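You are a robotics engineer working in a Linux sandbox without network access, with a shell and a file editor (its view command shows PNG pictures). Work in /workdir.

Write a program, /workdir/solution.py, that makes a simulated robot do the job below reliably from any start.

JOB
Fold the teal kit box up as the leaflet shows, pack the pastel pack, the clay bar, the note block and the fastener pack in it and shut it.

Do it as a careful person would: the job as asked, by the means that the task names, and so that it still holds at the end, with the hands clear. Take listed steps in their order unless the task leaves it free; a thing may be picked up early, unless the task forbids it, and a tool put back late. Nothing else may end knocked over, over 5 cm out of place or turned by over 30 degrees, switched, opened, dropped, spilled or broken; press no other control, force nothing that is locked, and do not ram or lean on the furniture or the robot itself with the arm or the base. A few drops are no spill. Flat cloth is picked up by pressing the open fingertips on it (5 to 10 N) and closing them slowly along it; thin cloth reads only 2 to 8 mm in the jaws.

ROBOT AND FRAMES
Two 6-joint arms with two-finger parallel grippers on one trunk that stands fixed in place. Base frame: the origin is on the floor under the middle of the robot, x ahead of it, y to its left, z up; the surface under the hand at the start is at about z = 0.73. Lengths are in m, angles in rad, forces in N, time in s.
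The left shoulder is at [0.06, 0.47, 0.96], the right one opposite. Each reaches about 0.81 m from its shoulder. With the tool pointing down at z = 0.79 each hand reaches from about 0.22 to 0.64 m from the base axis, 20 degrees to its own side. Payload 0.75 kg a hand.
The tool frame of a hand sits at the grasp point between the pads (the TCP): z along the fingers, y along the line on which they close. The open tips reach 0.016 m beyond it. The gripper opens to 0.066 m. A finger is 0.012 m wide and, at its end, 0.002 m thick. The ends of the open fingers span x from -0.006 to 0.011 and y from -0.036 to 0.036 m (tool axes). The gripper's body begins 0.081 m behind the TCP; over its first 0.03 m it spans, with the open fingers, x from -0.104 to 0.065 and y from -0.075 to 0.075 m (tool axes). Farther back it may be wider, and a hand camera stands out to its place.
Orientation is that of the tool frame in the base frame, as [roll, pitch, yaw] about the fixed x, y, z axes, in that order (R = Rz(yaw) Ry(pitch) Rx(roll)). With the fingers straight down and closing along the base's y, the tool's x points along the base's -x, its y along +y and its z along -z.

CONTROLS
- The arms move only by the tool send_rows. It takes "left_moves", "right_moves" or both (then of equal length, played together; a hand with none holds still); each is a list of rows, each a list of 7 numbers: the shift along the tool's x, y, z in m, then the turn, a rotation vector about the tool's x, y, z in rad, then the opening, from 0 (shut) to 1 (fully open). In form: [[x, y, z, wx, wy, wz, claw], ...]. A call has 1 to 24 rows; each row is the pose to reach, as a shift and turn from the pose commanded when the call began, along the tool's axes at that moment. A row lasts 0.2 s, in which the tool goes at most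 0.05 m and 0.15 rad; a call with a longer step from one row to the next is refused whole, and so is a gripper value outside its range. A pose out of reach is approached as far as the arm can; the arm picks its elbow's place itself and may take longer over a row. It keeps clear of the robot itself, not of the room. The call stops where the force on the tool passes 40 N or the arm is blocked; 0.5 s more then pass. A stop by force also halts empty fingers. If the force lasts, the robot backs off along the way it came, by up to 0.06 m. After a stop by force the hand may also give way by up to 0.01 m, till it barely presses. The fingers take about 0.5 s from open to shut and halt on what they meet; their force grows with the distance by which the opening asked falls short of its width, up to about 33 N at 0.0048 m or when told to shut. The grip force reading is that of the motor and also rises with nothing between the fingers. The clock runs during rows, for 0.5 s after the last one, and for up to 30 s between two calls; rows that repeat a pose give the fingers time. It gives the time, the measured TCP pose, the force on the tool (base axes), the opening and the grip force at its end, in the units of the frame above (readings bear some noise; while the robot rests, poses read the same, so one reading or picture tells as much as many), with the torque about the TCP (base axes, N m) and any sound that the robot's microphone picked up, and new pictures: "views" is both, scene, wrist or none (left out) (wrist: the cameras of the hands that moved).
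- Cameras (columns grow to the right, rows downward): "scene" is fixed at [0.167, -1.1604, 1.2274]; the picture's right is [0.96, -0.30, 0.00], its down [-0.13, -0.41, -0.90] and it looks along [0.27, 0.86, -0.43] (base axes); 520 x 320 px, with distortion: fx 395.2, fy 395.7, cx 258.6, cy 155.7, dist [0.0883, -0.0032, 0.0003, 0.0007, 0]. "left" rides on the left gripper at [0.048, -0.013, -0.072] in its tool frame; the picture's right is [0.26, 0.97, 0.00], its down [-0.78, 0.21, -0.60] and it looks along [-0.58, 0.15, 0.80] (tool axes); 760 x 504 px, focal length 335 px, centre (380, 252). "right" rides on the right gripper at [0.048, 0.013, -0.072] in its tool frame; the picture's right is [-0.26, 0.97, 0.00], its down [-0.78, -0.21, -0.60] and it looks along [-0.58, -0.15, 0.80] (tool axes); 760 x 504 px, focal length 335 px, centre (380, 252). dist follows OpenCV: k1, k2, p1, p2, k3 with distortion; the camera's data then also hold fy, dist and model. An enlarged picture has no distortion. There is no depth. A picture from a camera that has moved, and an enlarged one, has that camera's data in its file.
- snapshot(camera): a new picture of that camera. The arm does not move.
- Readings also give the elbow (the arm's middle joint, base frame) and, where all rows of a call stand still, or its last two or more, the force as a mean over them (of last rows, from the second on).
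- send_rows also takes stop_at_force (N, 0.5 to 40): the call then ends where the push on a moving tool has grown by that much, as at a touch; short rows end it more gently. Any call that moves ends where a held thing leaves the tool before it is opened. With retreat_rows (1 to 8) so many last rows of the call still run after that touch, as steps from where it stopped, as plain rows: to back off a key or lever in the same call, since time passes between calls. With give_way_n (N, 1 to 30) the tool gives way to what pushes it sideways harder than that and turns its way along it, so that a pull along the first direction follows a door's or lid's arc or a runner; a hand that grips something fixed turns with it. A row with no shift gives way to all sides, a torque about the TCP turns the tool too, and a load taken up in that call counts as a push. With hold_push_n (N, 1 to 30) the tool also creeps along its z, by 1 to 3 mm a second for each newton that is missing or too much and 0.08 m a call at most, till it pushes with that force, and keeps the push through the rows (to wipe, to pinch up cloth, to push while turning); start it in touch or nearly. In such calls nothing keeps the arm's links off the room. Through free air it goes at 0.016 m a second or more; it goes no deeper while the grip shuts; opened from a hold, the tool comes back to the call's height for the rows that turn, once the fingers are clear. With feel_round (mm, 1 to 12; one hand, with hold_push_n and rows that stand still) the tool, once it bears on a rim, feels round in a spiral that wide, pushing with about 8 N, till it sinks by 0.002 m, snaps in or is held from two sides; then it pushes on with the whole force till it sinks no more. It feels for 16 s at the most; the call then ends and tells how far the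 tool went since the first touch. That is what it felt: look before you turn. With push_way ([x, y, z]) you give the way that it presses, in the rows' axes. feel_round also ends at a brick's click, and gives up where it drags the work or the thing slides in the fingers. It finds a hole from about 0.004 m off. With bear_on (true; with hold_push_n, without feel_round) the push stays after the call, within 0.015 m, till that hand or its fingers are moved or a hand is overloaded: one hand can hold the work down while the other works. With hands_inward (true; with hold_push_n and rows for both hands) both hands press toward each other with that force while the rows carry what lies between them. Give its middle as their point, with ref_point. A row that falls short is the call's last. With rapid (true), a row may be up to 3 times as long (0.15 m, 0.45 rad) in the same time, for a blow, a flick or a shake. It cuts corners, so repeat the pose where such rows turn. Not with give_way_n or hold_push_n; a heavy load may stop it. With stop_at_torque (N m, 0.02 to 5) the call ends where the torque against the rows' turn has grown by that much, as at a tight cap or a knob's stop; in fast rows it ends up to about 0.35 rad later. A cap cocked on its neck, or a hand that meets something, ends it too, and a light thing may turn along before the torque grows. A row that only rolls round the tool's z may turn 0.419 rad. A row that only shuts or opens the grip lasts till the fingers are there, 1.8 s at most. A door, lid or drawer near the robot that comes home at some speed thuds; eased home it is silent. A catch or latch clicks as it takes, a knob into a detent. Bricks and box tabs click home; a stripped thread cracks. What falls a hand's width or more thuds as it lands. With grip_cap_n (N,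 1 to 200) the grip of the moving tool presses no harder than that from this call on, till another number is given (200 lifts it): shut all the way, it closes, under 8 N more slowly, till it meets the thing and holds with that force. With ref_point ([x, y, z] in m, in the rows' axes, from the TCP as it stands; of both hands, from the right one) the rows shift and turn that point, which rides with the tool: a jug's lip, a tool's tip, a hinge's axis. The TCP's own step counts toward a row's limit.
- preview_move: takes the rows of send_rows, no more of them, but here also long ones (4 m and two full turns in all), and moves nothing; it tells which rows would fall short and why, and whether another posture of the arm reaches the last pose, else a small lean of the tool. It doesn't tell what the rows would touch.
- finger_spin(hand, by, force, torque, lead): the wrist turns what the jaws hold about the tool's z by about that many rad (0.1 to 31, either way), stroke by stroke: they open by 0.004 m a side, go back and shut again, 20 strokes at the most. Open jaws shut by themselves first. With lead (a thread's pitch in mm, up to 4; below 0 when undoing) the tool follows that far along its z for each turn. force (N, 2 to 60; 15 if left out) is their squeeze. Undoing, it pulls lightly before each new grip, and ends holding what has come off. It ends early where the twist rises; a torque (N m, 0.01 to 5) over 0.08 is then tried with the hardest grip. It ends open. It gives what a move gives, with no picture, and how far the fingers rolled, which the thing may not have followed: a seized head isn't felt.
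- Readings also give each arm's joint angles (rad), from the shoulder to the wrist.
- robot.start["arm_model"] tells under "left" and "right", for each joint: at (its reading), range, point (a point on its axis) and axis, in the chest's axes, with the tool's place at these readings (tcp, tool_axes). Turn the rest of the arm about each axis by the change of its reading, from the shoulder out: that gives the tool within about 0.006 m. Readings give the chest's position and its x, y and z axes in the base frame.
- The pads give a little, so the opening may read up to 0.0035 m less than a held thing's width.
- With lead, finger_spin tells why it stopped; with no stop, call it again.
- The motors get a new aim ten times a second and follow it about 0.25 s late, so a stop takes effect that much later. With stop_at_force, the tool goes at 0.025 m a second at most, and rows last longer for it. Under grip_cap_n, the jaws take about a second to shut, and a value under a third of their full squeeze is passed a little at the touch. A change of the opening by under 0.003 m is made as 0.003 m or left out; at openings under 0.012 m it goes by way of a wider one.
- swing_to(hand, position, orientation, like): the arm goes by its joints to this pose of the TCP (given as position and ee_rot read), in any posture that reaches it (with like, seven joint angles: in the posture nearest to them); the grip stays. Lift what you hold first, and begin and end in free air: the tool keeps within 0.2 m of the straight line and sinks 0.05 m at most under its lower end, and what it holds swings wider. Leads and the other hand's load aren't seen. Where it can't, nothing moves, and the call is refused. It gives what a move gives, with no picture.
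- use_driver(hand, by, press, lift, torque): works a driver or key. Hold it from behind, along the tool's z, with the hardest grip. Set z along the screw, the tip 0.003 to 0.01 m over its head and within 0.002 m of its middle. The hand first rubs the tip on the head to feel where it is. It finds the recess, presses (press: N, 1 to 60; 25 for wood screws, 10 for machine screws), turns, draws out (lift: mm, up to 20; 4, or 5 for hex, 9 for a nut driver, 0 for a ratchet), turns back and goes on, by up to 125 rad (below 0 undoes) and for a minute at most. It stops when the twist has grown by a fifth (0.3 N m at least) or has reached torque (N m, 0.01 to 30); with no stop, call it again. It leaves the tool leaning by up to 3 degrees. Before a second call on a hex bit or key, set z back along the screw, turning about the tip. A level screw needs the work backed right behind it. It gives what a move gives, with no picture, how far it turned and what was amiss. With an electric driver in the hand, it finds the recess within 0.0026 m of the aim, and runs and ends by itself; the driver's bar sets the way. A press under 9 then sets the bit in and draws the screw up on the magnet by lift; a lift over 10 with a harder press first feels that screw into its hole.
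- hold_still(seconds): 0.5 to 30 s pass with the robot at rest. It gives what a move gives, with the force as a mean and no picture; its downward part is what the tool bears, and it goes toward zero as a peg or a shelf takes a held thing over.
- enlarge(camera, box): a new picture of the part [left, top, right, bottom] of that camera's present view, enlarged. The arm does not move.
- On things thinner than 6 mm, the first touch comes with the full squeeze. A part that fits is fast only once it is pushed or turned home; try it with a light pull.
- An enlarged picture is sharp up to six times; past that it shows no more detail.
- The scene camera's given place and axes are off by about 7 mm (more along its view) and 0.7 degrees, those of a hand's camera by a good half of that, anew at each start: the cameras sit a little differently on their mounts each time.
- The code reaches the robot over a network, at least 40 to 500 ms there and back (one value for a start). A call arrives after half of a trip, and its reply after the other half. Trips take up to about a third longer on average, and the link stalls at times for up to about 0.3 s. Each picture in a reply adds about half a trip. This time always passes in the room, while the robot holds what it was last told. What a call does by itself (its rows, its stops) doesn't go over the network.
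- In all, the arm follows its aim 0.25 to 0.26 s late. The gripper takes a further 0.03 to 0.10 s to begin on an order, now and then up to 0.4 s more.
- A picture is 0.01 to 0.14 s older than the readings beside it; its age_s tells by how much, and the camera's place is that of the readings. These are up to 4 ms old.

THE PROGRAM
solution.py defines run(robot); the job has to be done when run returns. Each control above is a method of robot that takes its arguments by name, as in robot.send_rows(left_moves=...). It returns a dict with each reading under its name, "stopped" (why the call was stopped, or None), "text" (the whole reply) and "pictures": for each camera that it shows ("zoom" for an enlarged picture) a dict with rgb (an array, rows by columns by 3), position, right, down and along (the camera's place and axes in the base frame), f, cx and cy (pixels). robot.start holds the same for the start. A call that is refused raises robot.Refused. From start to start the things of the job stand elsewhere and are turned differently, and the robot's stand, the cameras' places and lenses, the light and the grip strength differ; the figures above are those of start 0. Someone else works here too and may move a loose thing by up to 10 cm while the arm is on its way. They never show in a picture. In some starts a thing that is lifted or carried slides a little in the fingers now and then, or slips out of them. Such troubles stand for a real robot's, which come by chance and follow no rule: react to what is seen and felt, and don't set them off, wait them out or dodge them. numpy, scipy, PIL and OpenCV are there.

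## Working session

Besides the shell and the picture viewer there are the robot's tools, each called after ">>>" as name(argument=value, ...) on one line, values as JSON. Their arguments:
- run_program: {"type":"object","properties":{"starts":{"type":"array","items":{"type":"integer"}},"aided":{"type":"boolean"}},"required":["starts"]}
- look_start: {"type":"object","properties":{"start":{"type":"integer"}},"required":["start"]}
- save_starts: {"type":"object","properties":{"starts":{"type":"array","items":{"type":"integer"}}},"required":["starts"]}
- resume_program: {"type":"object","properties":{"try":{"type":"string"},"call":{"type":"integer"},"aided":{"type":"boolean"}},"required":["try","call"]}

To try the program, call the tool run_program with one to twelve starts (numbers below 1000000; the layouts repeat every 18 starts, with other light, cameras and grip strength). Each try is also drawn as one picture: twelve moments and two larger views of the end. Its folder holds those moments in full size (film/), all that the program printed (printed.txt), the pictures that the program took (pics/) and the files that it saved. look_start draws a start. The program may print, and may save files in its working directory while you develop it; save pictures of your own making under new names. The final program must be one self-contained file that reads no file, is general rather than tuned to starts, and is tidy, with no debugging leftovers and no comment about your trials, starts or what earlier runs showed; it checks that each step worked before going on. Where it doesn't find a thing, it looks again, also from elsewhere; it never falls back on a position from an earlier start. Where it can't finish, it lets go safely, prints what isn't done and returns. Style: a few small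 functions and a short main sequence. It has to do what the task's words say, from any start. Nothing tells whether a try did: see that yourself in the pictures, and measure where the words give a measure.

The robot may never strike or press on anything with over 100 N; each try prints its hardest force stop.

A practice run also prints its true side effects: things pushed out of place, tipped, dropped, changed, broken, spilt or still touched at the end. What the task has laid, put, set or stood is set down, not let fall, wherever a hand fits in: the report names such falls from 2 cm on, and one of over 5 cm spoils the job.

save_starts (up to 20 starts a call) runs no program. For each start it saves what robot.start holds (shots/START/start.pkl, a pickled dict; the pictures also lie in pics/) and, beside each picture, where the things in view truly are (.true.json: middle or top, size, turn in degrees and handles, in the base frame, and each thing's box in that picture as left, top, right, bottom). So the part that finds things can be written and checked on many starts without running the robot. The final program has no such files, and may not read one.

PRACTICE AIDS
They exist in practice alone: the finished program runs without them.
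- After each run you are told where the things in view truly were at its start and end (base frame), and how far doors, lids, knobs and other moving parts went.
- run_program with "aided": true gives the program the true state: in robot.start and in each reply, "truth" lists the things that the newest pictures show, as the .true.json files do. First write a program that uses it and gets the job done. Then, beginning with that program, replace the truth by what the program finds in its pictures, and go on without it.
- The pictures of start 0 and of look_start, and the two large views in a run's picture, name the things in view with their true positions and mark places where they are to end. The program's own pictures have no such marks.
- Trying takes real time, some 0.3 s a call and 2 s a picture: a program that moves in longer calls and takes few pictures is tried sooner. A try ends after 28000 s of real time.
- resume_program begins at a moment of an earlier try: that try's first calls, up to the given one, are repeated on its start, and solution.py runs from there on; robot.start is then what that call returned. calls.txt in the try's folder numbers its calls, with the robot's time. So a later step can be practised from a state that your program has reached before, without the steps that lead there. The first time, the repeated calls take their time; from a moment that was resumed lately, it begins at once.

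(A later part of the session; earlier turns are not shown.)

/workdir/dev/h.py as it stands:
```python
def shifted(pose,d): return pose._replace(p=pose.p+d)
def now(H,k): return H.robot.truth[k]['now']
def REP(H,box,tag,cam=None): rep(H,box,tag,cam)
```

View /workdir/m.png

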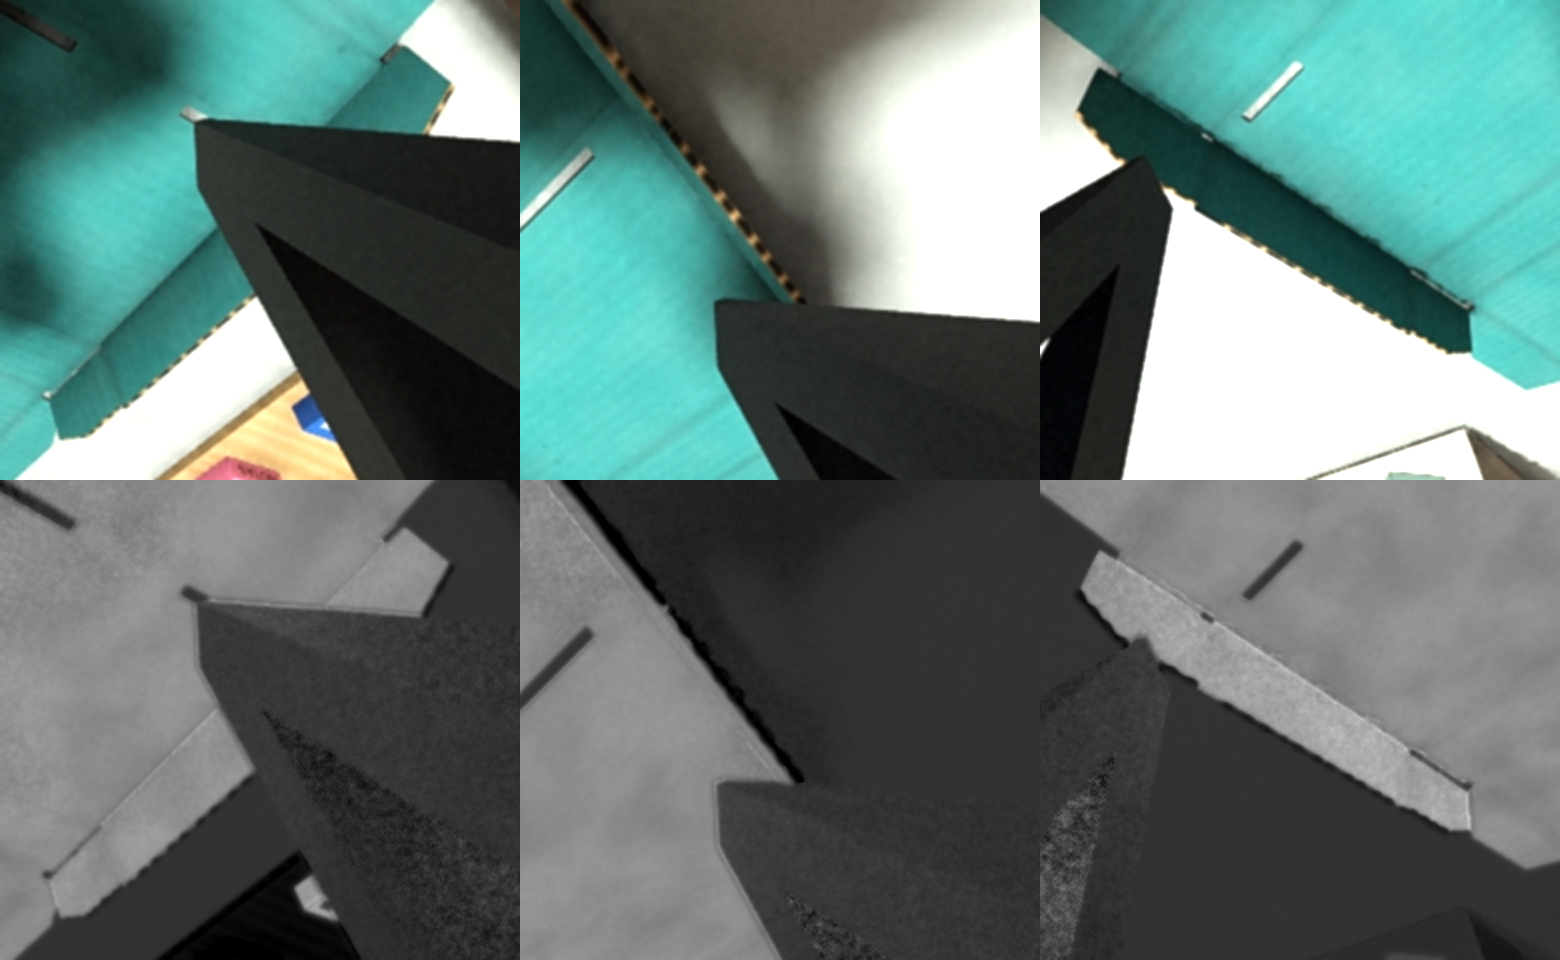

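```bash
cd /workdir && ls && ls runs | tail -10 && cat build.sh && wc -l src/* dev/* && cat src/10_core.py
```

```text
__pycache__
build.sh
dev
geo.py
m.png
m1.png
pics
runs
shots
solution.py
src
start0
018_start21
018_start7
019_start7
020_start7
021_start7
022_start7
023_start7
024_start7
025_start7
026_start7
#!/bin/bash
# usage: build.sh experiment.py [checkpoint.pkl]
cd /workdir; cat src/*.py dev/debug.py dev/h.py > solution.py
if [ -n "$2" ]; then echo "CK='$(base64 -w0 $2)'" >> solution.py; fi
cat $1 >> solution.py; python3 -m py_compile solution.py
    264 src/10_core.py
     96 src/20_box.py
    183 src/30_vision.py
     38 src/40_survey.py
     80 src/45_track.py
    118 src/50_fold.py
      2 dev/an1.py
      8 dev/an10.py
     17 dev/an11.py
     25 dev/an12.py
     35 dev/an2.py
     34 dev/an3.py
     25 dev/an4.py
     44 dev/an5.py
     21 dev/an6.py
     26 dev/an7.py
     36 dev/an8.py
     10 dev/an9.py
     40 dev/clear.py
     71 dev/debug.py
     18 dev/e1.py
     19 dev/e10.py
     13 dev/e11.py
     28 dev/e12.py
     31 dev/e13.py
     13 dev/e14.py
     19 dev/e2.py
     16 dev/e3.py
     22 dev/e4.py
     22 dev/e5.py
      8 dev/e6.py
      8 dev/e7.py
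     18 dev/e8.py
     26 dev/e9.py
   5139 dev/fits.pkl
      3 dev/h.py
     35 dev/kin.py
      9 dev/lib.py
     69 dev/lib0.py
    113 dev/model.py
     14 dev/mont.py
     12 dev/top.py
     16 dev/top2.py
     14 dev/vis.py
   6858 total
"""Folds the kit box, packs the four goods and shuts it. Lengths are in mm, fold angles in degrees."""
from collections import namedtuple

import cv2
import numpy as np
from scipy.spatial.transform import Rotation


class Failed(Exception):
    """A step could not be finished."""


# ---------------------------------------------------------------- geometry

def vec(*v):
    return np.array(v, float)


def unit(v):
    return np.asarray(v, float) / np.linalg.norm(v)


def rotv(v):
    return cv2.Rodrigues(np.asarray(v, float))[0]


def logr(R):
    return Rotation.from_matrix(R).as_rotvec()


def turn(axis, rad):
    c, s = np.cos(rad), np.sin(rad)
    return np.array(([[1, 0, 0], [0, c, -s], [0, s, c]], [[c, 0, s], [0, 1, 0], [-s, 0, c]],
                     [[c, -s, 0], [s, c, 0], [0, 0, 1]])[axis])


def Rx(deg):
    return turn(0, np.radians(deg))


def Ry(deg):
    return turn(1, np.radians(deg))


def Rz(deg):
    return turn(2, np.radians(deg))


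def cos(deg):
    return np.cos(np.radians(deg))


def sin(deg):
    return np.sin(np.radians(deg))


def gauss_newton(residual, x, sigma, mean, scale, steps=5):
    """Robust least squares with a Gaussian prior; gives the estimate, its covariance and the residuals."""
    x = np.array(x, float)
    for _ in range(steps):
        r = residual(x)
        J = np.array([(residual(x + e * 0.02) - r) / 0.02 for e in np.eye(len(x))]).T
        w = 0.25 / (1 + (r / scale) ** 2) / max(1, scale)
        H = J.T @ (J * w[:, None]) + np.diag(sigma ** -2.0)
        x = x - np.linalg.solve(H, J.T @ (w * r) + (x - mean) / sigma ** 2)
    return x, np.linalg.inv(H), residual(x)


# ---------------------------------------------------------------- arms

# The point between the fingertips' ends, the tool's axes, the opening and the force to bear with (N).
Pose = namedtuple("Pose", "p R gap push", defaults=(np.zeros(3),))
OPEN = 66.0
TIP = vec(3.4, 0, 15.8)                  # the fingertips' end, from the TCP
DOWN = np.diag([-1.0, 1.0, -1.0])
LINKS = np.array([(0, 0, 0), (60, 0, 300), (200, 0, 0), (100, 0, 0), (100, 0, 0), (99.8, 0, 0)])
FLANGE = np.array([[0, 0, 1.0], [0, 1, 0], [-1, 0, 0]])
LOW = vec(-3.0, -1.75, 0.3, -2.9, -1.75, -2.9)
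HIGH = vec(3.0, 1.2, 3.05, 2.9, 2.15, 2.9)
STIFFNESS = vec(70, 215, 185, 75, 110, 30)


class Arm:
    """Kinematics of one arm. Joint values are those of the motors; `offset` turns them into true angles."""

    def __init__(self, name, reading):
        self.name, self.side = name, 1 if name == "left" else -1
        self.shoulder = vec(60, 470 * self.side, 960)
        self.offset, self.mount = np.zeros(6), np.zeros(6)
        self.read(reading)
        self.gap = self.width
        self.adopt_reading()
        self.sent = self.tcp(self.q + 0.87 * self.friction(self.q)[1])

    def read(self, reading):
        self.reading = (1000 * vec(*reading[self.name + "_position"]),
                        Rotation.from_euler("xyz", reading[self.name + "_ee_rot"]).as_matrix())
        q = vec(*reading[self.name + "_joint angles"])[[0, 1, 3, 4, 5, 6]]
        q *= (-self.side, 1, 1, -self.side, 1, -self.side)
        self.q = self.refine(self.reading[0] + self.reading[1] @ TIP, self.reading[1], q)
        self.width = 1000 * reading[self.name + "_gripper_width"]
        self.force, self.grip = vec(*reading[self.name + "_ft_force"]), reading[self.name + "_gripper_force"]

    def adopt_reading(self):
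        """Takes the measured pose for the commanded one, as the robot does after a stop."""
        self.sent, self.goal = self.reading, self.q.copy()
        self.lean, self.trim, self.push = np.zeros(6), np.zeros(6), np.zeros(3)

    def chain(self, q):
        p, R, points, axes = self.shoulder, np.eye(3), [], []
        for axis, angle, link in zip((2, 1, 1, 0, 1, 0), q - vec(0, 0, np.pi / 2, 0, 0, 0), LINKS):
            points.append(p)
            axes.append(R[:, axis])
            R = R @ turn(axis, angle)
            p = p + R @ link
        R = R @ FLANGE
        return p + R @ TIP, R, np.array(points), np.array(axes)

    def refine(self, p, R, q):
        for _ in range(12):
            p0, R0, points, axes = self.chain(q)
            e = np.r_[(p - p0) / 300, logr(R @ R0.T)]
            if np.abs(e).max() < 1e-5:
                break
            J = np.vstack([np.cross(axes, p0 - points).T / 300, axes.T])
            d = np.linalg.solve(J.T @ J + 1e-4 * np.eye(6), J.T @ e)
            q = q + d * min(1, 0.3 / np.abs(d).max())
        return q

    def tip(self, q):
        """True pose of the fingertips at these motor angles."""
        return self.chain(q + self.offset / 1000)[:2]

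    @property
    def pose(self):
        return Pose(*self.tip(self.goal), self.gap, self.push)

    def solve(self, p, R, near=None):
        """Motor angles for a true pose, or None out of reach. `near` picks the wrist's posture."""
        w = p - R @ (TIP + vec(0, 0, 199.8)) - self.shoulder
        upper, span = np.hypot(60, 300), np.linalg.norm(w)
        if span > upper + 299:
            return None
        rise = np.arcsin(w[2] / span) + np.arccos((upper ** 2 + span ** 2 - 300 ** 2) / (2 * upper * span))
        pitch = np.pi - np.arccos((upper ** 2 + 300 ** 2 - span ** 2) / (600 * upper)) - rise
        waist, shoulder = np.arctan2(w[1], w[0]), np.arctan2(300, 60) - rise
        M = (turn(2, waist) @ turn(1, pitch)).T @ R @ FLANGE.T
        options = [vec(waist, shoulder, pitch + np.pi / 2 - shoulder, np.arctan2(s * M[1, 0], -s * M[2, 0]),
                       s * np.arccos(np.clip(M[0, 0], -1, 1)), np.arctan2(s * M[0, 1], s * M[0, 2]))
                   - self.offset / 1000 for s in (1, -1)]
        q = options[0] if near is None else min(options, key=lambda o: abs(o[3] - near[3]))
        return q if (q > LOW).all() and (q < HIGH).all() else None

    def friction(self, q):
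        """Half width of the band in which each joint comes to rest, and the lead that makes up for its sag."""
        tip, _, points, axes = self.chain(q)
        weight = sum(share * np.cross(axes, p - points)[:, 2] * (np.arange(6) <= last) for share, p, last in
                     ((0.5, points[2], 1), (0.35, points[4], 2), (0.15, tip, 4))) / 1000
        return ((vec(4.8, 4, 5, 2.7, 2.5, 6) + 24 * np.abs(weight)) / 1000, vec(0, 60, 62, 320, 140, 0) * weight / 1000)

    def command(self, q):
        """Makes q the goal; gives the TCP pose to command so that the tip gets there and bears with `push`."""
        step = q - self.goal
        self.lean = np.clip(self.lean + step / 0.0015, -1, 1)
        self.trim *= np.exp(-np.abs(step[:3]).sum() / 0.6)
        self.goal = q
        band, sag = self.friction(q)
        tip, _, points, axes = self.chain(q)
        strain = np.cross(axes, tip - points) @ self.push / 1000 / STIFFNESS
        return self.tcp(q + self.lean * band + sag + strain + self.trim)

    def tcp(self, q):
        p, R = self.chain(q)[:2]
        return p - R @ TIP, R


class Hands:
    """Moves the two arms along paths given in the base frame."""

    def __init__(self, robot):
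        self.robot = robot
        self.left, self.right = Arm("left", robot.start), Arm("right", robot.start)
        self.heard = ""

    def play(self, paths, **options):
        """paths: arm -> list of (motor angles, opening, push), a row each. Gives False if the robot stopped short."""
        rows = []
        for i in range(max(map(len, paths.values()))):
            steps = {}
            for arm, path in paths.items():
                q, arm.gap, arm.push = path[min(i, len(path) - 1)]
                (p0, R0), (p, R) = rows[-1][arm][:2] if rows else arm.sent, arm.command(q)
                steps[arm] = (p0, R0, p - p0, logr(R0.T @ R))
            count = 1 + int(max(max(np.linalg.norm(d) / 48, np.linalg.norm(w) / 0.145) for _, _, d, w in steps.values()))
            rows += [{arm: (p + f * d, R @ rotv(f * w), arm.gap) for arm, (p, R, d, w) in steps.items()}
                     for f in np.arange(1, count + 1) / count]
        return all(self.send(rows[first:first + 24], options) for first in range(0, len(rows), 24))

    def send(self, rows, options):
        moves = {}
        for arm in rows[0]:
            (p0, R0), arm.sent = arm.sent, rows[-1][arm][:2]
            moves[arm.name + "_moves"] = np.array([[*(R0.T @ (p - p0) / 1000), *logr(R0.T @ R), np.clip(gap / OPEN, 0, 1)]
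                                                   for p, R, gap in (row[arm] for row in rows)]).tolist()
        reply = self.robot.send_rows(**moves, **options)
        self.heard += reply["text"]
        for arm in (self.left, self.right):
            arm.read(reply)
        DEBUG_LOG(self, reply)
        short = [arm for arm in (self.left, self.right) if reply["stopped"] or arm.name + " hand out of reach" in reply["text"]]
        for arm in short:
            arm.adopt_reading()
        return not short

    @staticmethod
    def straight(arm, poses, speed):
        """Rows along straight lines through the poses, at `speed` mm a row."""
        q, path = arm.goal, []
        here = arm.pose
        for pose in poses:
            w = logr(here.R.T @ pose.R)
            count = int(np.ceil(max(np.linalg.norm(pose.p - here.p) / speed, np.linalg.norm(w) / min(0.125, speed / 70), 0.1)))
            for f in np.arange(1, count + 1) / count:
                q = arm.solve(here.p + f * (pose.p - here.p), here.R @ rotv(f * w), q)
                if q is None:
                    raise Failed(f"the {arm.name} hand cannot reach {np.round(pose.p)}")
                path.append((q, here.gap + f * (pose.gap - here.gap), here.push + f * (pose.push - here.push)))
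            here = pose
        return path

    @staticmethod
    def by_joints(arm, pose):
        """Rows that take the joints evenly to a pose."""
        q = arm.solve(pose.p, pose.R)
        if q is None:
            raise Failed(f"the {arm.name} hand cannot reach {np.round(pose.p)}")
        fine = [arm.goal + f * (q - arm.goal) for f in np.linspace(0, 1, 13)]
        tips = [arm.tip(a) for a in fine]
        most = max(max(np.linalg.norm(b[0] - a[0]) / 32, np.linalg.norm(logr(a[1].T @ b[1])) / 0.11)
                   for a, b in zip(tips, tips[1:]))
        count = int(12 * most) + 1
        return [(arm.goal + (q - arm.goal) * (i + 1) / count, pose.gap, pose.push) for i in range(count)]

    def line(self, arm, *poses, speed=20, **options):
        return self.play({arm: self.straight(arm, poses, speed)}, **options)

    def swing(self, arm, pose):
        return self.play({arm: self.by_joints(arm, pose)})

    def stay(self, arm, gap=None, rows=2, **options):
        return self.play({arm: [(arm.goal, arm.gap if gap is None else gap, arm.push)] * rows}, **options)

    def settle(self, arm, within=1.2):
        """Corrects what friction has left between the goal and the reading, in free air."""
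        for _ in range(3):
            error = arm.goal - arm.q
            if np.linalg.norm(arm.tip(arm.goal)[0] - arm.tip(arm.q)[0]) < within:
                break
            band = arm.friction(arm.goal)[0]
            wrong = np.abs(error) > vec(0.7, 0.7, 1, 3, 2, 5) / 1000
            lean = np.where(wrong, np.sign(error), arm.lean)
            arm.trim += np.where(lean == arm.lean, error * wrong, -0.25 * lean * band)
            arm.lean = lean
            self.stay(arm)
```

```bash
cd /workdir && cat src/20_box.py src/30_vision.py
```

```text
# ---------------------------------------------------------------- the box

CARD = 3.0


def _across(half):
    return half + [(u, -v) for u, v in half[::-1]]


def _panels():
    """name: (parent, a point of the crease, its axis, outline) on the flat blank; x runs to the lid, y to the left."""
    panels = {
        "floor": (None, None, None, _across([(-66.5, 81.5), (66.5, 81.5)])),
        "front": ("floor", (-66.5, 0), (0, 1), _across([(-109.6, 83), (-66.5, 83)])),
        "top": ("front", (-109.6, 0), (0, 1), _across([(-116.3, 78.5), (-109.6, 78.5)])),
        "inner": ("top", (-116.3, 0), (0, 1), _across([(-157, 76.7), (-116.3, 78.5)])),
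        "back": ("floor", (66.5, 0), (0, -1), _across([(66.5, 83), (109.6, 83)])),
        "lid": ("back", (109.6, 0), (0, -1), _across([(109.6, 78), (232.3, 78)])),
        "flap": ("lid", (232.3, 0), (0, -1), _across([(232.3, 72.7), (266.6, 61)])),
    }
    for s in (1, -1):
        for name, parent, point, axis, outline in (
            ("side", "floor", (0, 81.5), (s, 0), [(-64.5, 81.5), (-64.5, 124.6), (63.2, 124.6), (63.2, 81.5)]),
            ("front ear", ("side", s), (-63.2, 0), (0, 1),
             [(-117.4, 83.6), (-117.4, 112.6), (-98.5, 122.4), (-63.2, 122.4), (-63.2, 83.6)]),
            ("back ear", ("side", s), (63.2, 0), (0, -1), [(63.2, 85), (63.2, 122.7), (93, 122.7), (112, 113), (112, 85)]),
            ("wing", "lid", (0, 77.1), (s, 0),
             [(114.7, 77.1), (117, 86.5), (125.7, 96.3), (138, 104.8), (154, 112.7), (211.8, 112.7), (225.7, 77.1)]),
        ):
            panels[name, s] = (parent, (point[0], point[1] * s), axis, [(u, v * s) for u, v in outline])
    return panels


def _rim_samples():
    """Points along every panel's outline: panel number, place and direction on the blank."""
    rows = []
    for k, (_, _, _, outline) in enumerate(PANELS.values()):
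        for a, b in zip(np.array(outline, float), np.roll(outline, -1, 0)):
            length = np.linalg.norm(b - a)
            count = int((length - 3) / 4 + 0.5)
            rows += [[k, *(a + (b - a) * (1.5 + (i + 0.5) / count * (length - 3)) / length), *unit(b - a)]
                     for i in range(count)]
    return np.array(rows)


PANELS = _panels()
RIM = _rim_samples()


class Box:
    """Where the box stands (the middle of its floor, on the table) and how far each crease is folded."""

    def __init__(self, x, y, yaw, z=730.0, folds=None):
        self.x, self.y, self.yaw, self.z = x, y, yaw, z
        self.folds = dict(folds or {})

    @property
    def R(self):
        return Rz(self.yaw)

    @property
    def origin(self):
        return vec(self.x, self.y, self.z)

    def folded(self, folds):
        return Box(self.x, self.y, self.yaw, self.z, {**self.folds, **folds})

    def pose(self, p, R, gap, push=(0, 0, 0)):
        """A pose of the fingertips, from the box's frame into the base frame."""
        return Pose(self.origin + self.R @ np.asarray(p, float), self.R @ R, gap, self.R @ np.asarray(push, float))

    def local(self, p):
        return self.R.T @ (p - self.origin)

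    def frames(self):
        """name -> (R, t), which take a point of the flat blank's middle plane into the base frame."""
        frames = {"floor": (self.R, self.origin + vec(0, 0, CARD / 2))}
        for name, (parent, point, axis, _) in PANELS.items():
            if parent:
                R, c = rotv(np.radians(self.folds.get(name, 0)) * vec(*axis, 0)), vec(*point, 0)
                Rp, tp = frames[parent]
                frames[name] = (Rp @ R, tp + Rp @ (c - R @ c))
        return frames

    def place(self, panel, points):
        """Points of the blank, each on the panel of the given number, in the base frame."""
        frames = self.frames()
        R, t = (np.array([frames[name][i] for name in PANELS]) for i in (0, 1))
        return np.einsum("nij,nj->ni", R[panel], points) + t[panel]

    def solids(self):
        """The corners of each panel's two faces."""
        return [np.array([(u, v, z) for z in (-CARD / 2, CARD / 2) for u, v in PANELS[name][3]]) @ R.T + t
                for name, (R, t) in self.frames().items()]


# ---------------------------------------------------------------- pictures

Camera = namedtuple("Camera", "t R f centre")
MOUNTS = {s: (vec(48.3, -12.8 * s, -72.4), Rotation.from_matrix(
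    [[0.256 * s, -0.7756, -0.577], [0.9667, 0.2055 * s, 0.1526 * s], [0, -0.5969, 0.8023]]).as_matrix()) for s in (1, -1)}


def project(cam, points):
    q = (points - cam.t) @ cam.R
    return q[..., :2] / np.maximum(q[..., 2:], 1e-3) * cam.f + cam.centre


def onto_level(cam, pixels, z):
    rays = np.c_[(pixels - cam.centre) / cam.f, np.ones(len(pixels))] @ cam.R.T
    return cam.t + rays * ((z - cam.t[2]) / np.minimum(rays[:, 2:], -1e-3))


def sample(image, pixels, how=cv2.INTER_LINEAR):
    q = (pixels - 0.5).astype(np.float32).reshape(len(pixels), -1, 2)
    return cv2.remap(image, q[..., 0], q[..., 1], how)


def draw(cam, shape, solids):
    """The mask that these convex solids cover."""
    mask = np.zeros(shape[:2], np.uint8)
    for corners in solids:
        depth = (corners - cam.t) @ cam.R[:, 2] - 10
        near, far = depth < 0, depth >= 0
        if far.any():
            f = (depth[far, None] / (depth[far, None] - depth[None, near]))[..., None]
            cut = corners[far, None] * (1 - f) + corners[None, near] * f
            pixels = project(cam, np.vstack([corners[far], cut.reshape(-1, 3)]))
            cv2.fillConvexPoly(mask, cv2.convexHull(np.round((pixels - 0.5) * 8).astype(np.int32)), 1, shift=3)
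    return mask


def tealness(rgb):
    cold = (rgb[..., 1] + rgb[..., 2]) / 2
    return (cold - rgb[..., 0]) / (cold + rgb[..., 0] + 8)


class View:
    """One picture of a hand's camera, with the arm's readings at that moment."""

    def __init__(self, hands, arm):
        picture = hands.robot.snapshot(camera=arm.name)["pictures"][arm.name]
        self.arm, self.q, self.width = arm, arm.q, arm.width
        self.rgb = cv2.GaussianBlur(picture["rgb"].astype(np.float32), (0, 0), 0.8)
        self.f, self.centre = picture["f"], vec(picture["cx"], picture["cy"])

    def mounted(self, mount):
        """The camera in the frame of the TCP."""
        t, R = MOUNTS[self.arm.side]
        return Camera(t + mount[:3], rotv(mount[3:] / 1000) @ R, self.f, self.centre)

    def camera(self, offset=None, mount=None):
        cam = self.mounted(self.arm.mount if mount is None else mount)
        p, R = self.arm.chain(self.q + (self.arm.offset if offset is None else offset) / 1000)[:2]
        return cam._replace(t=p + R @ (cam.t - TIP), R=R @ cam.R)


def nudged(cam, x):
    return cam._replace(t=cam.t + x[:3], R=rotv(x[3:6] / 1000) @ cam.R)


def steepest(level, allowed, reach):
    """For profiles sampled every half pixel from -reach-5 to reach+5: where the best allowed rise is, or nan."""
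    i = np.arange(10, level.shape[1] - 10)
    at = i / 2 - reach - 5
    before, rise, after = (level[:, i + d + 1] - level[:, i + d - 1] for d in (-1, 0, 1))
    score = np.where(allowed(i) & (rise >= before) & (rise >= after), rise / (level[:, i + 6] + 1), 0)
    best = (np.arange(len(level)), (score * np.exp(-0.5 * (at / reach) ** 2)).argmax(1))
    fine = 0.25 * (before - after)[best] / np.minimum((before - 2 * rise + after)[best], -1e-6)
    return np.where(score[best] > 0.05, at[best[1]] + fine, np.nan)


def profiles(image, pixels, normals, reach):
    return sample(image, pixels[:, None] + normals[:, None] * np.arange(-reach - 5, reach + 5.1, 0.5)[:, None])


def across(cam, points, directions):
    """Pixels of the points, and unit normals there to lines in these directions."""
    pixels = project(cam, points)
    d = project(cam, points + 0.1 * directions) - pixels
    return pixels, d[:, ::-1] * (1, -1) / (np.linalg.norm(d, axis=1)[:, None] + 1e-9)


def finger_edges(width):
    """Points, directions and sides of the fingers' outline as the hand's camera sees it, in the frame of the TCP."""
    rows = []
    for s in (1, -1):
        y = width / 2 + 0.14
        rows += [(8.27 + 0.206 * d, s * (y + 2.3 + 0.425 * d), 15.6 - d, 0.206, 0.425 * s, -1, s) for d in np.linspace(2, 26, 14)]
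        rows += [(x, s * y, 15.6, 1, 0, 0, s) for x in np.linspace(0, 6.8, 8)]
        rows += [(-1.5 - 0.347 * d, s * (y + 0.094 * d), 15.6 - d, -0.347, 0.094 * s, -1, s) for d in np.linspace(2, 50, 18)]
    rows = np.array(rows)
    return rows[:, :3], rows[:, 3:6], rows[:, 6]


def match_fingers(views, mount, reach):
    """Finds the open fingers' outline in the mean of the views; gives the residuals as a function of the mount."""
    view, bright = views[0], np.mean([v.rgb.max(2) for v in views], 0)
    points, directions, side = finger_edges(view.width)
    cam = view.mounted(mount)
    pixels, normals = across(cam, points, directions)
    inside = project(cam, np.c_[side * 0 + 4, side * (view.width / 2 + 2), side * 0])
    normals *= np.sign(np.sum((pixels - inside) * normals, 1))[:, None]
    level = profiles(bright, pixels, normals, reach)
    shift = steepest(level, lambda i: level[:, i + 5] > 1.5 * level[:, i - 5] + 8, reach)
    ok = np.isfinite(shift)
    target = np.sum(pixels * normals, 1)[ok] + shift[ok]
    return lambda m: np.sum(project(view.mounted(m), points[ok]) * normals[ok], 1) - target


def outline(cam, shape, box):
    """The box's outer edge in a picture: panel numbers, points on the blank and outward normals in the picture."""
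    panel, flat = RIM[:, 0].astype(int), np.c_[RIM[:, 1:3], np.zeros(len(RIM))]
    middle = box.place(panel, flat)
    pixels, normals = across(cam, middle, box.place(panel, flat + np.c_[RIM[:, 3:], flat[:, 2]]) - middle)
    upper = np.sign(np.sum((project(cam, box.place(panel, flat + (0, 0, 1))) - pixels) * normals, 1))
    mask, found = draw(cam, shape, box.solids()), []
    for s in (1, -1):
        points = np.c_[flat[:, :2], s * upper * CARD / 2]
        pixels = project(cam, box.place(panel, points))
        covered = sample(mask, pixels[:, None] + s * normals[:, None] * vec(-2, 2, 4, 6)[:, None], cv2.INTER_NEAREST)
        ok = ((covered == (1, 0, 0, 0)).all(1) & ((middle - cam.t) @ cam.R[:, 2] > 25)
              & (pixels > 8).all(1) & (pixels < vec(shape[1], shape[0]) - 8).all(1))
        found.append((panel[ok], points[ok], s * normals[ok]))
    return [np.concatenate(part) for part in zip(*found)]


def match_box(view, cam, box, reach):
    """Finds the edge between teal card and lighter ground; gives the residuals as a function of camera and box."""
    panel, points, normals = outline(cam, view.rgb.shape, box)
    if not len(panel):
        return lambda c, b: np.zeros(0)
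    pixels = project(cam, box.place(panel, points))
    colours = profiles(view.rgb, pixels, normals, reach)
    red, teal = colours[..., 0], tealness(colours)
    shift = steepest(red, lambda i: ((np.maximum(teal[:, i - 6], teal[:, i - 10]) > 0.17) & (teal[:, i + 6] < 0.12)
                                     & (red[:, i + 4] > 1.6 * red[:, i - 4]) & (red[:, i + 6] > 45)), reach)
    ok = np.isfinite(shift)
    target = np.sum(pixels * normals, 1)[ok] + shift[ok]
    return lambda c, b: np.sum(project(c, b.place(panel[ok], points[ok])) * normals[ok], 1) - target


def register(view, box):
    """Matches one view of the flat blank, with the camera's pose free; None if it does not fit."""
    start, x = view.camera(), np.zeros(6)
    for reach in (40, 30, 20, 12, 6, 3):
        match = match_box(view, nudged(start, x), box, reach)
        x, _, r = gauss_newton(lambda y: match(nudged(start, y), box), x, vec(12, 12, 8, 50, 50, 50), 0, reach / 4, 4)
    return match if (np.abs(r) < 1).sum() > max(50, 0.6 * len(r)) else None


def calibrate(hands, views, box):
    """Fits joint offsets, camera mounts and the blank's place to the views; gives the blank."""
    arms = (hands.left, hands.right)
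    fingers = {}
    for arm in arms:
        own = [v for v in views if v.arm is arm]
        for reach in (25, 14, 8, 4, 3):
            fingers[arm] = match_fingers(own, arm.mount, reach)
            arm.mount = gauss_newton(fingers[arm], arm.mount, vec(3, 3, 3, 5, 5, 5), 0, reach / 4)[0]
    matches = [(v, m) for v in views if (m := register(v, box))]
    if min(sum(v.arm is arm for v, _ in matches) for arm in arms) < 3:
        raise Failed("the blank is not seen well enough")

    def residual(x):
        part = {arm: x[4 + 12 * i:16 + 12 * i] for i, arm in enumerate(arms)}
        return np.concatenate([m(v.camera(*np.split(part[v.arm], 2)), Box(*x[:4])) for v, m in matches]
                              + [3 * fingers[arm](part[arm][6:]) for arm in arms])

    mean = np.r_[box.x, box.y, box.yaw, box.z, np.zeros(24)]
    sigma = np.r_[20, 20, 5, 3, np.tile([15, 10, 10, 40, 40, 40, 3, 3, 3, 5, 5, 5], 2)]
    x = mean + np.r_[np.zeros(10), hands.left.mount, np.zeros(6), hands.right.mount]
    for scale in (20, 4, 1.5):
        x, _, r = gauss_newton(residual, x, sigma, mean, scale, 2)
    hands.left.offset, hands.left.mount, hands.right.offset, hands.right.mount = np.split(x[4:], 4)
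    DEBUG("calibrated", len(matches), len(views), np.median(np.abs(r)), x.round(1))
    return Box(*x[:4])
```

```bash
cd /workdir && cat src/40_survey.py src/45_track.py src/50_fold.py
```

```text
# ---------------------------------------------------------------- finding the blank

def axes(toward, lean, camera):
    """Tool axes: the wrist leans by `lean` to the heading `toward`, the camera's side faces the heading `camera`."""
    return Rz(toward) @ Ry(lean) @ Rz(camera - toward - 180) @ DOWN


def looking_at(point, R, distance):
    """The pose with these axes from which the camera sees the point past the open fingers."""
    return Pose(point - R @ (unit((-0.3, 0, 0.95)) * distance + vec(48, 0, -72) - TIP), R, OPEN)


def park(hands, arm):
    hands.swing(arm, Pose(vec(290, 370 * arm.side, 1040), axes(0, 0, 180), OPEN))


def survey(hands, box):
    """Takes views of the blank from many postures of both arms, and calibrates on them."""
    views = []
    looks = {hands.right: ((0, 15, 180, 290), (-90, 20, 120, 250), (-90, 25, -110, 230), (180, 10, -150, 200),
                           (90, 15, 170, 220), (-150, 30, 150, 230), (0, 25, -140, 260)),
             hands.left: ((90, 25, 180, 290), (60, 35, 110, 250), (110, 35, -150, 230), (130, 35, 150, 210),
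                          (90, 45, 90, 230), (45, 35, 170, 250), (100, 30, 60, 280))}
    for arm, other in ((hands.right, hands.left), (hands.left, hands.right)):
        park(hands, other)
        for toward, lean, camera, distance in looks[arm]:
            for toward_arm in range(0, 200, 20):
                target = box.origin + box.R @ vec(30, 0, 0) + vec(0, toward_arm * arm.side, 0)
                pose = looking_at(target, axes(toward, lean, camera), distance)
                q = arm.solve(pose.p, pose.R)
                if q is not None and q[2] > 0.55:
                    hands.swing(arm, pose)
                    hands.stay(arm)
                    views.append(View(hands, arm))
                    break
    return calibrate(hands, views, box)


# ---------------------------------------------------------------- following the box

def card_map(view):
    """At a quarter of the size: +1 on teal card, -1 on light ground, 0 where something dark hides both."""
    rgb = cv2.resize(view.rgb, None, fx=0.25, fy=0.25, interpolation=cv2.INTER_AREA)
    teal = tealness(rgb)
    card = (teal > 0.2) & (np.abs(rgb[..., 1] - rgb[..., 2]) < 0.25 * rgb.max(2))
    return card.astype(float) - (~card & (rgb.max(2) > 70))


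def overlap(maps, box):
    solids = box.solids()
    return sum(np.sum(draw(cam, card.shape, solids) * card) for cam, card in maps)


def search(views, box, loose):
    """Coarse place of the box and angles of the loose creases (name: range), by the area that it covers."""
    maps = [(c._replace(f=c.f / 4, centre=c.centre / 4), card_map(v)) for v in views for c in [v.camera()]]
    for step in (32, 16, 8, 4, 2):
        while True:
            moved = [Box(box.x + x, box.y + y, box.yaw + turned / 2, box.z, box.folds)
                     for x, y, turned in step * np.vstack([np.zeros(3), np.eye(3), -np.eye(3)])]
            best = int(np.argmax([overlap(maps, b) for b in moved]))
            box = moved[best]
            if best == 0:
                break
        for name, (low, high) in loose.items() if step in (8, 2) else ():
            now = box.folds.get(name, 0)
            box = max((box.folded({name: a}) for a in [now, *np.arange(low, high + 1, 6)]),
                      key=lambda b: overlap(maps, b) - 0.15 * abs(b.folds[name] - now))
    return box


def fit(views, box, loose):
    """Fits the box's place and its creases to the views' edges; gives the box and how sure each angle is."""
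    box = search(views, box, loose)
    names = [name for name in PANELS if name in loose or box.folds.get(name, 0)]
    cams = [v.camera() for v in views]

    def unpack(x):
        return (Box(x[0], x[1], x[2], box.z, dict(zip(names, x[3:]))),
                [nudged(cam, y) for cam, y in zip(cams, x[3 + len(names):].reshape(-1, 6))])

    x = mean = np.r_[box.x, box.y, box.yaw, [box.folds.get(name, 0) for name in names], np.zeros(6 * len(views))]
    sigma = np.r_[10, 10, 5, [12 if name in loose else 3 for name in names], np.tile([0.5] * 3 + [2] * 3, len(views))]
    for reach in (12, 6, 3):
        guess, seen_from = unpack(x)
        matches = [match_box(v, cam, guess, reach) for v, cam in zip(views, seen_from)]

        def residual(y):
            b, c = unpack(y)
            return np.concatenate([match(cam, b) for match, cam in zip(matches, c)])

        x, covariance, r = gauss_newton(residual, x, sigma, mean, reach / 4, 2)
    found = unpack(x)[0]
    found.doubt = dict(zip(names, np.sqrt(np.diag(covariance))[3:]))
    found.support = int((np.abs(r) < 1).sum())
    DEBUG_FIT(views, box, loose, found, r)
    return found


def view_from(hands, arm, point, heading, slant=35, distance=300):
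    """A view of the point from this heading, `slant` off the vertical."""
    for lean in (slant - 26, slant - 34, slant - 42):
        R = axes(heading, lean, heading)
        pose = Pose(point + Rz(heading) @ Ry(slant) @ vec(0, 0, distance) - R @ (MOUNTS[arm.side][0] - TIP), R, OPEN)
        q = arm.solve(pose.p, pose.R)
        if q is not None and q[2] > 0.45:
            break
    hands.swing(arm, pose)
    hands.stay(arm)
    return View(hands, arm)


def observe(hands, box, loose={}, centre=(0, 0, 0), headings=(-130, 155)):
    """Looks at the box with the right hand and gives it as it stands now."""
    point = box.origin + box.R @ vec(*centre)
    return fit([view_from(hands, hands.right, point, heading) for heading in headings], box, loose)


# ---------------------------------------------------------------- folding

CAMERA_ACROSS = -90


def heading(deg):
    return vec(cos(deg), sin(deg), 0)


def by_finger(box, point, toward, lean, gap, push=(0, 0, 0)):
    """The pose in which the finger on the side `toward` has its tip at the point; the jaws open along that heading."""
    R = axes(toward, lean, 180 if toward % 180 else CAMERA_ACROSS)
    y = R[:, 1] * np.sign(R[:, 1] @ heading(toward))
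    return box.pose(vec(*point) - y * gap / 2, R, gap, push)


def raised(pose, height):
    return pose._replace(p=pose.p + (0, 0, height), push=np.zeros(3))


def hold_down(hands, arm, box, u, v, force=16):
    """Pins the box's floor to the table with the shut fingers of one hand, which leans out of the other's way."""
    lean, toward = (40, 100) if arm is hands.left else (25, -90)
    pose = box.pose((u, v, CARD + 1), axes(toward - box.yaw / 2, lean, toward + 90 * arm.side), 1.5, (0, 0, -force))
    hands.swing(arm, raised(pose, 110))
    hands.line(arm, raised(pose, 8))
    hands.line(arm, pose, speed=3)


def let_go(hands, arm):
    pose = arm.pose
    hands.line(arm, raised(pose, 6), speed=3)
    hands.line(arm, raised(pose, 110))


class Arc:
    """The arc on which a panel turns up from the table: where its crease is, which way it lies, how far it reaches."""

    def __init__(self, box, crease, toward, reach, moment):
        self.box, self.crease, self.toward, self.reach = box, vec(*crease, CARD / 2), toward, reach
        self.lift = moment / reach

    def along(self, angle):
        return heading(self.toward) * cos(angle) + (0, 0, sin(angle))

    def pose(self, angle, depth, lean, gap, push=(0, 0, 0), clear=0):
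        """The outer finger against the panel's edge, with its tip `depth` beyond it, or `clear` farther out."""
        edge = self.crease + self.reach * self.along(angle) - CARD / 2 * self.along(angle + 90)
        tip = edge - depth * self.along(max(angle, 85 - lean)) + clear * heading(self.toward)
        return by_finger(self.box, tip, self.toward, lean, gap, push)

    def turn_up(self, hands, arm, rest, angle, leans, gap):
        """Presses a fingertip on the edge and lifts it by friction until the tip is under it and turns it on."""
        first = min(15, self.reach * sin(rest))

        def pose(a, clear=0):
            depth = np.interp(a, (rest + 25, rest + 55), (first, 15 if first > 2 else first))
            press = (3 + 2.3 * self.lift) * np.interp(a, (25, 75), (1 - first / 30, 0 if first > 2 else 1))
            lift = self.lift * np.interp(a, (rest, rest + 14, 60, 90), (0, 1, 1, 1.4))
            push = lift * self.along(a + 90) - press * self.along(a)
            return self.pose(a, depth, np.interp(a, (rest + 20, angle), leans), gap, push * (not clear), clear)

        start, down = pose(rest, 5), vec(0, 0, -3 * (first < 15))
        hands.swing(arm, raised(start, 70))
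        hands.line(arm, raised(start, 7))
        hands.settle(arm)
        hands.line(arm, start._replace(push=down), speed=2)
        hands.line(arm, pose(rest)._replace(push=pose(rest).push + down), speed=1.5)
        REP(hands, self.box, 'preload')
        hands.line(arm, *[pose(a) for a in np.linspace(rest, angle, int((angle - rest) / 11) + 2)], speed=16)
        REP(hands, self.box, 'turned', 'scene')
        return pose


def fold_side(hands, box, s):
    pusher, holder = (hands.left, hands.right)[::s]
    hold_down(hands, holder, box, 10, 0 if s > 0 else 35)
    arc, rest = Arc(box, (-15, 81.5 * s), 90 * s, 43.1, 200), box.folds.get(("side", s), 0)
    if rest < 4:
        back = [arc.turn_up(hands, pusher, 0, 42, (9, 9), 56)(38, 16)]
    else:
        pose = arc.turn_up(hands, pusher, rest, 140, (14, 36), 36)
        hands.settle(pusher, 2)
        hands.robot.hold_still(seconds=12)
        back = [pose(a, 1) for a in (125, 110, 95, 80)] + [pose(70, 8)]
    hands.line(pusher, *back, raised(back[-1], 70), speed=12)
    let_go(hands, holder)


def fold_ear(hands, box, end, s):
    """Pushes a front (end = -1) or back (end = 1) ear round and well past square, so that it stays turned in."""
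    pusher, holder = (hands.left, hands.right)[::s]
    name = ("front ear" if end < 0 else "back ear", s)
    hold_down(hands, holder, box, -25 * end, 0 if s > 0 else 15)
    R = axes(90 * s + 15 - box.yaw / 2, 30, 180) if s > 0 else axes(-120, 10, 180)
    corners = np.array([(x, y, -d) for d in (0, 16) for x in (-4.9 - 0.347 * d, 4.9 + 0.206 * d)
                        for y in (-3 - 0.425 * d, 3 + 0.425 * d)]) @ (box.R @ R).T

    def pose(angle, clear=0):
        Rp, tp = box.folded({name: angle}).frames()[name]
        point, normal = tp + Rp @ (end * (63.2 + 31), s * 107, -CARD / 2 - clear), unit(Rp[:, 2] * (1, 1, 0))
        lead = corners[(corners @ normal).argmax()] * (1, 1, 0)
        point[2] = box.z + 27
        return Pose(point - normal * (lead @ normal) - 0.5 * corners[4:].mean(0) * (1, 1, 0) * (1 - np.abs(normal)),
                    box.R @ R, 1.5, normal * 2 * (not clear) * min(1, (angle - rest) / 15))

    rest = box.folds.get(name, 0)
    hands.swing(pusher, raised(pose(rest, 8), 70))
    hands.line(pusher, pose(rest, 8))
    hands.line(pusher, *[pose(a) for a in np.linspace(rest, 132, 10)], speed=7)
    REP(hands, box, 'pushed', 'scene')
    hands.settle(pusher, 2)
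    hands.robot.hold_still(seconds=10)
    REP(hands, box, 'set', 'scene')
    hands.line(pusher, *[pose(a, 1) for a in (115, 100, 85, 70)], pose(60, 4), raised(pose(60, 4), 70), speed=10)
    let_go(hands, holder)
```

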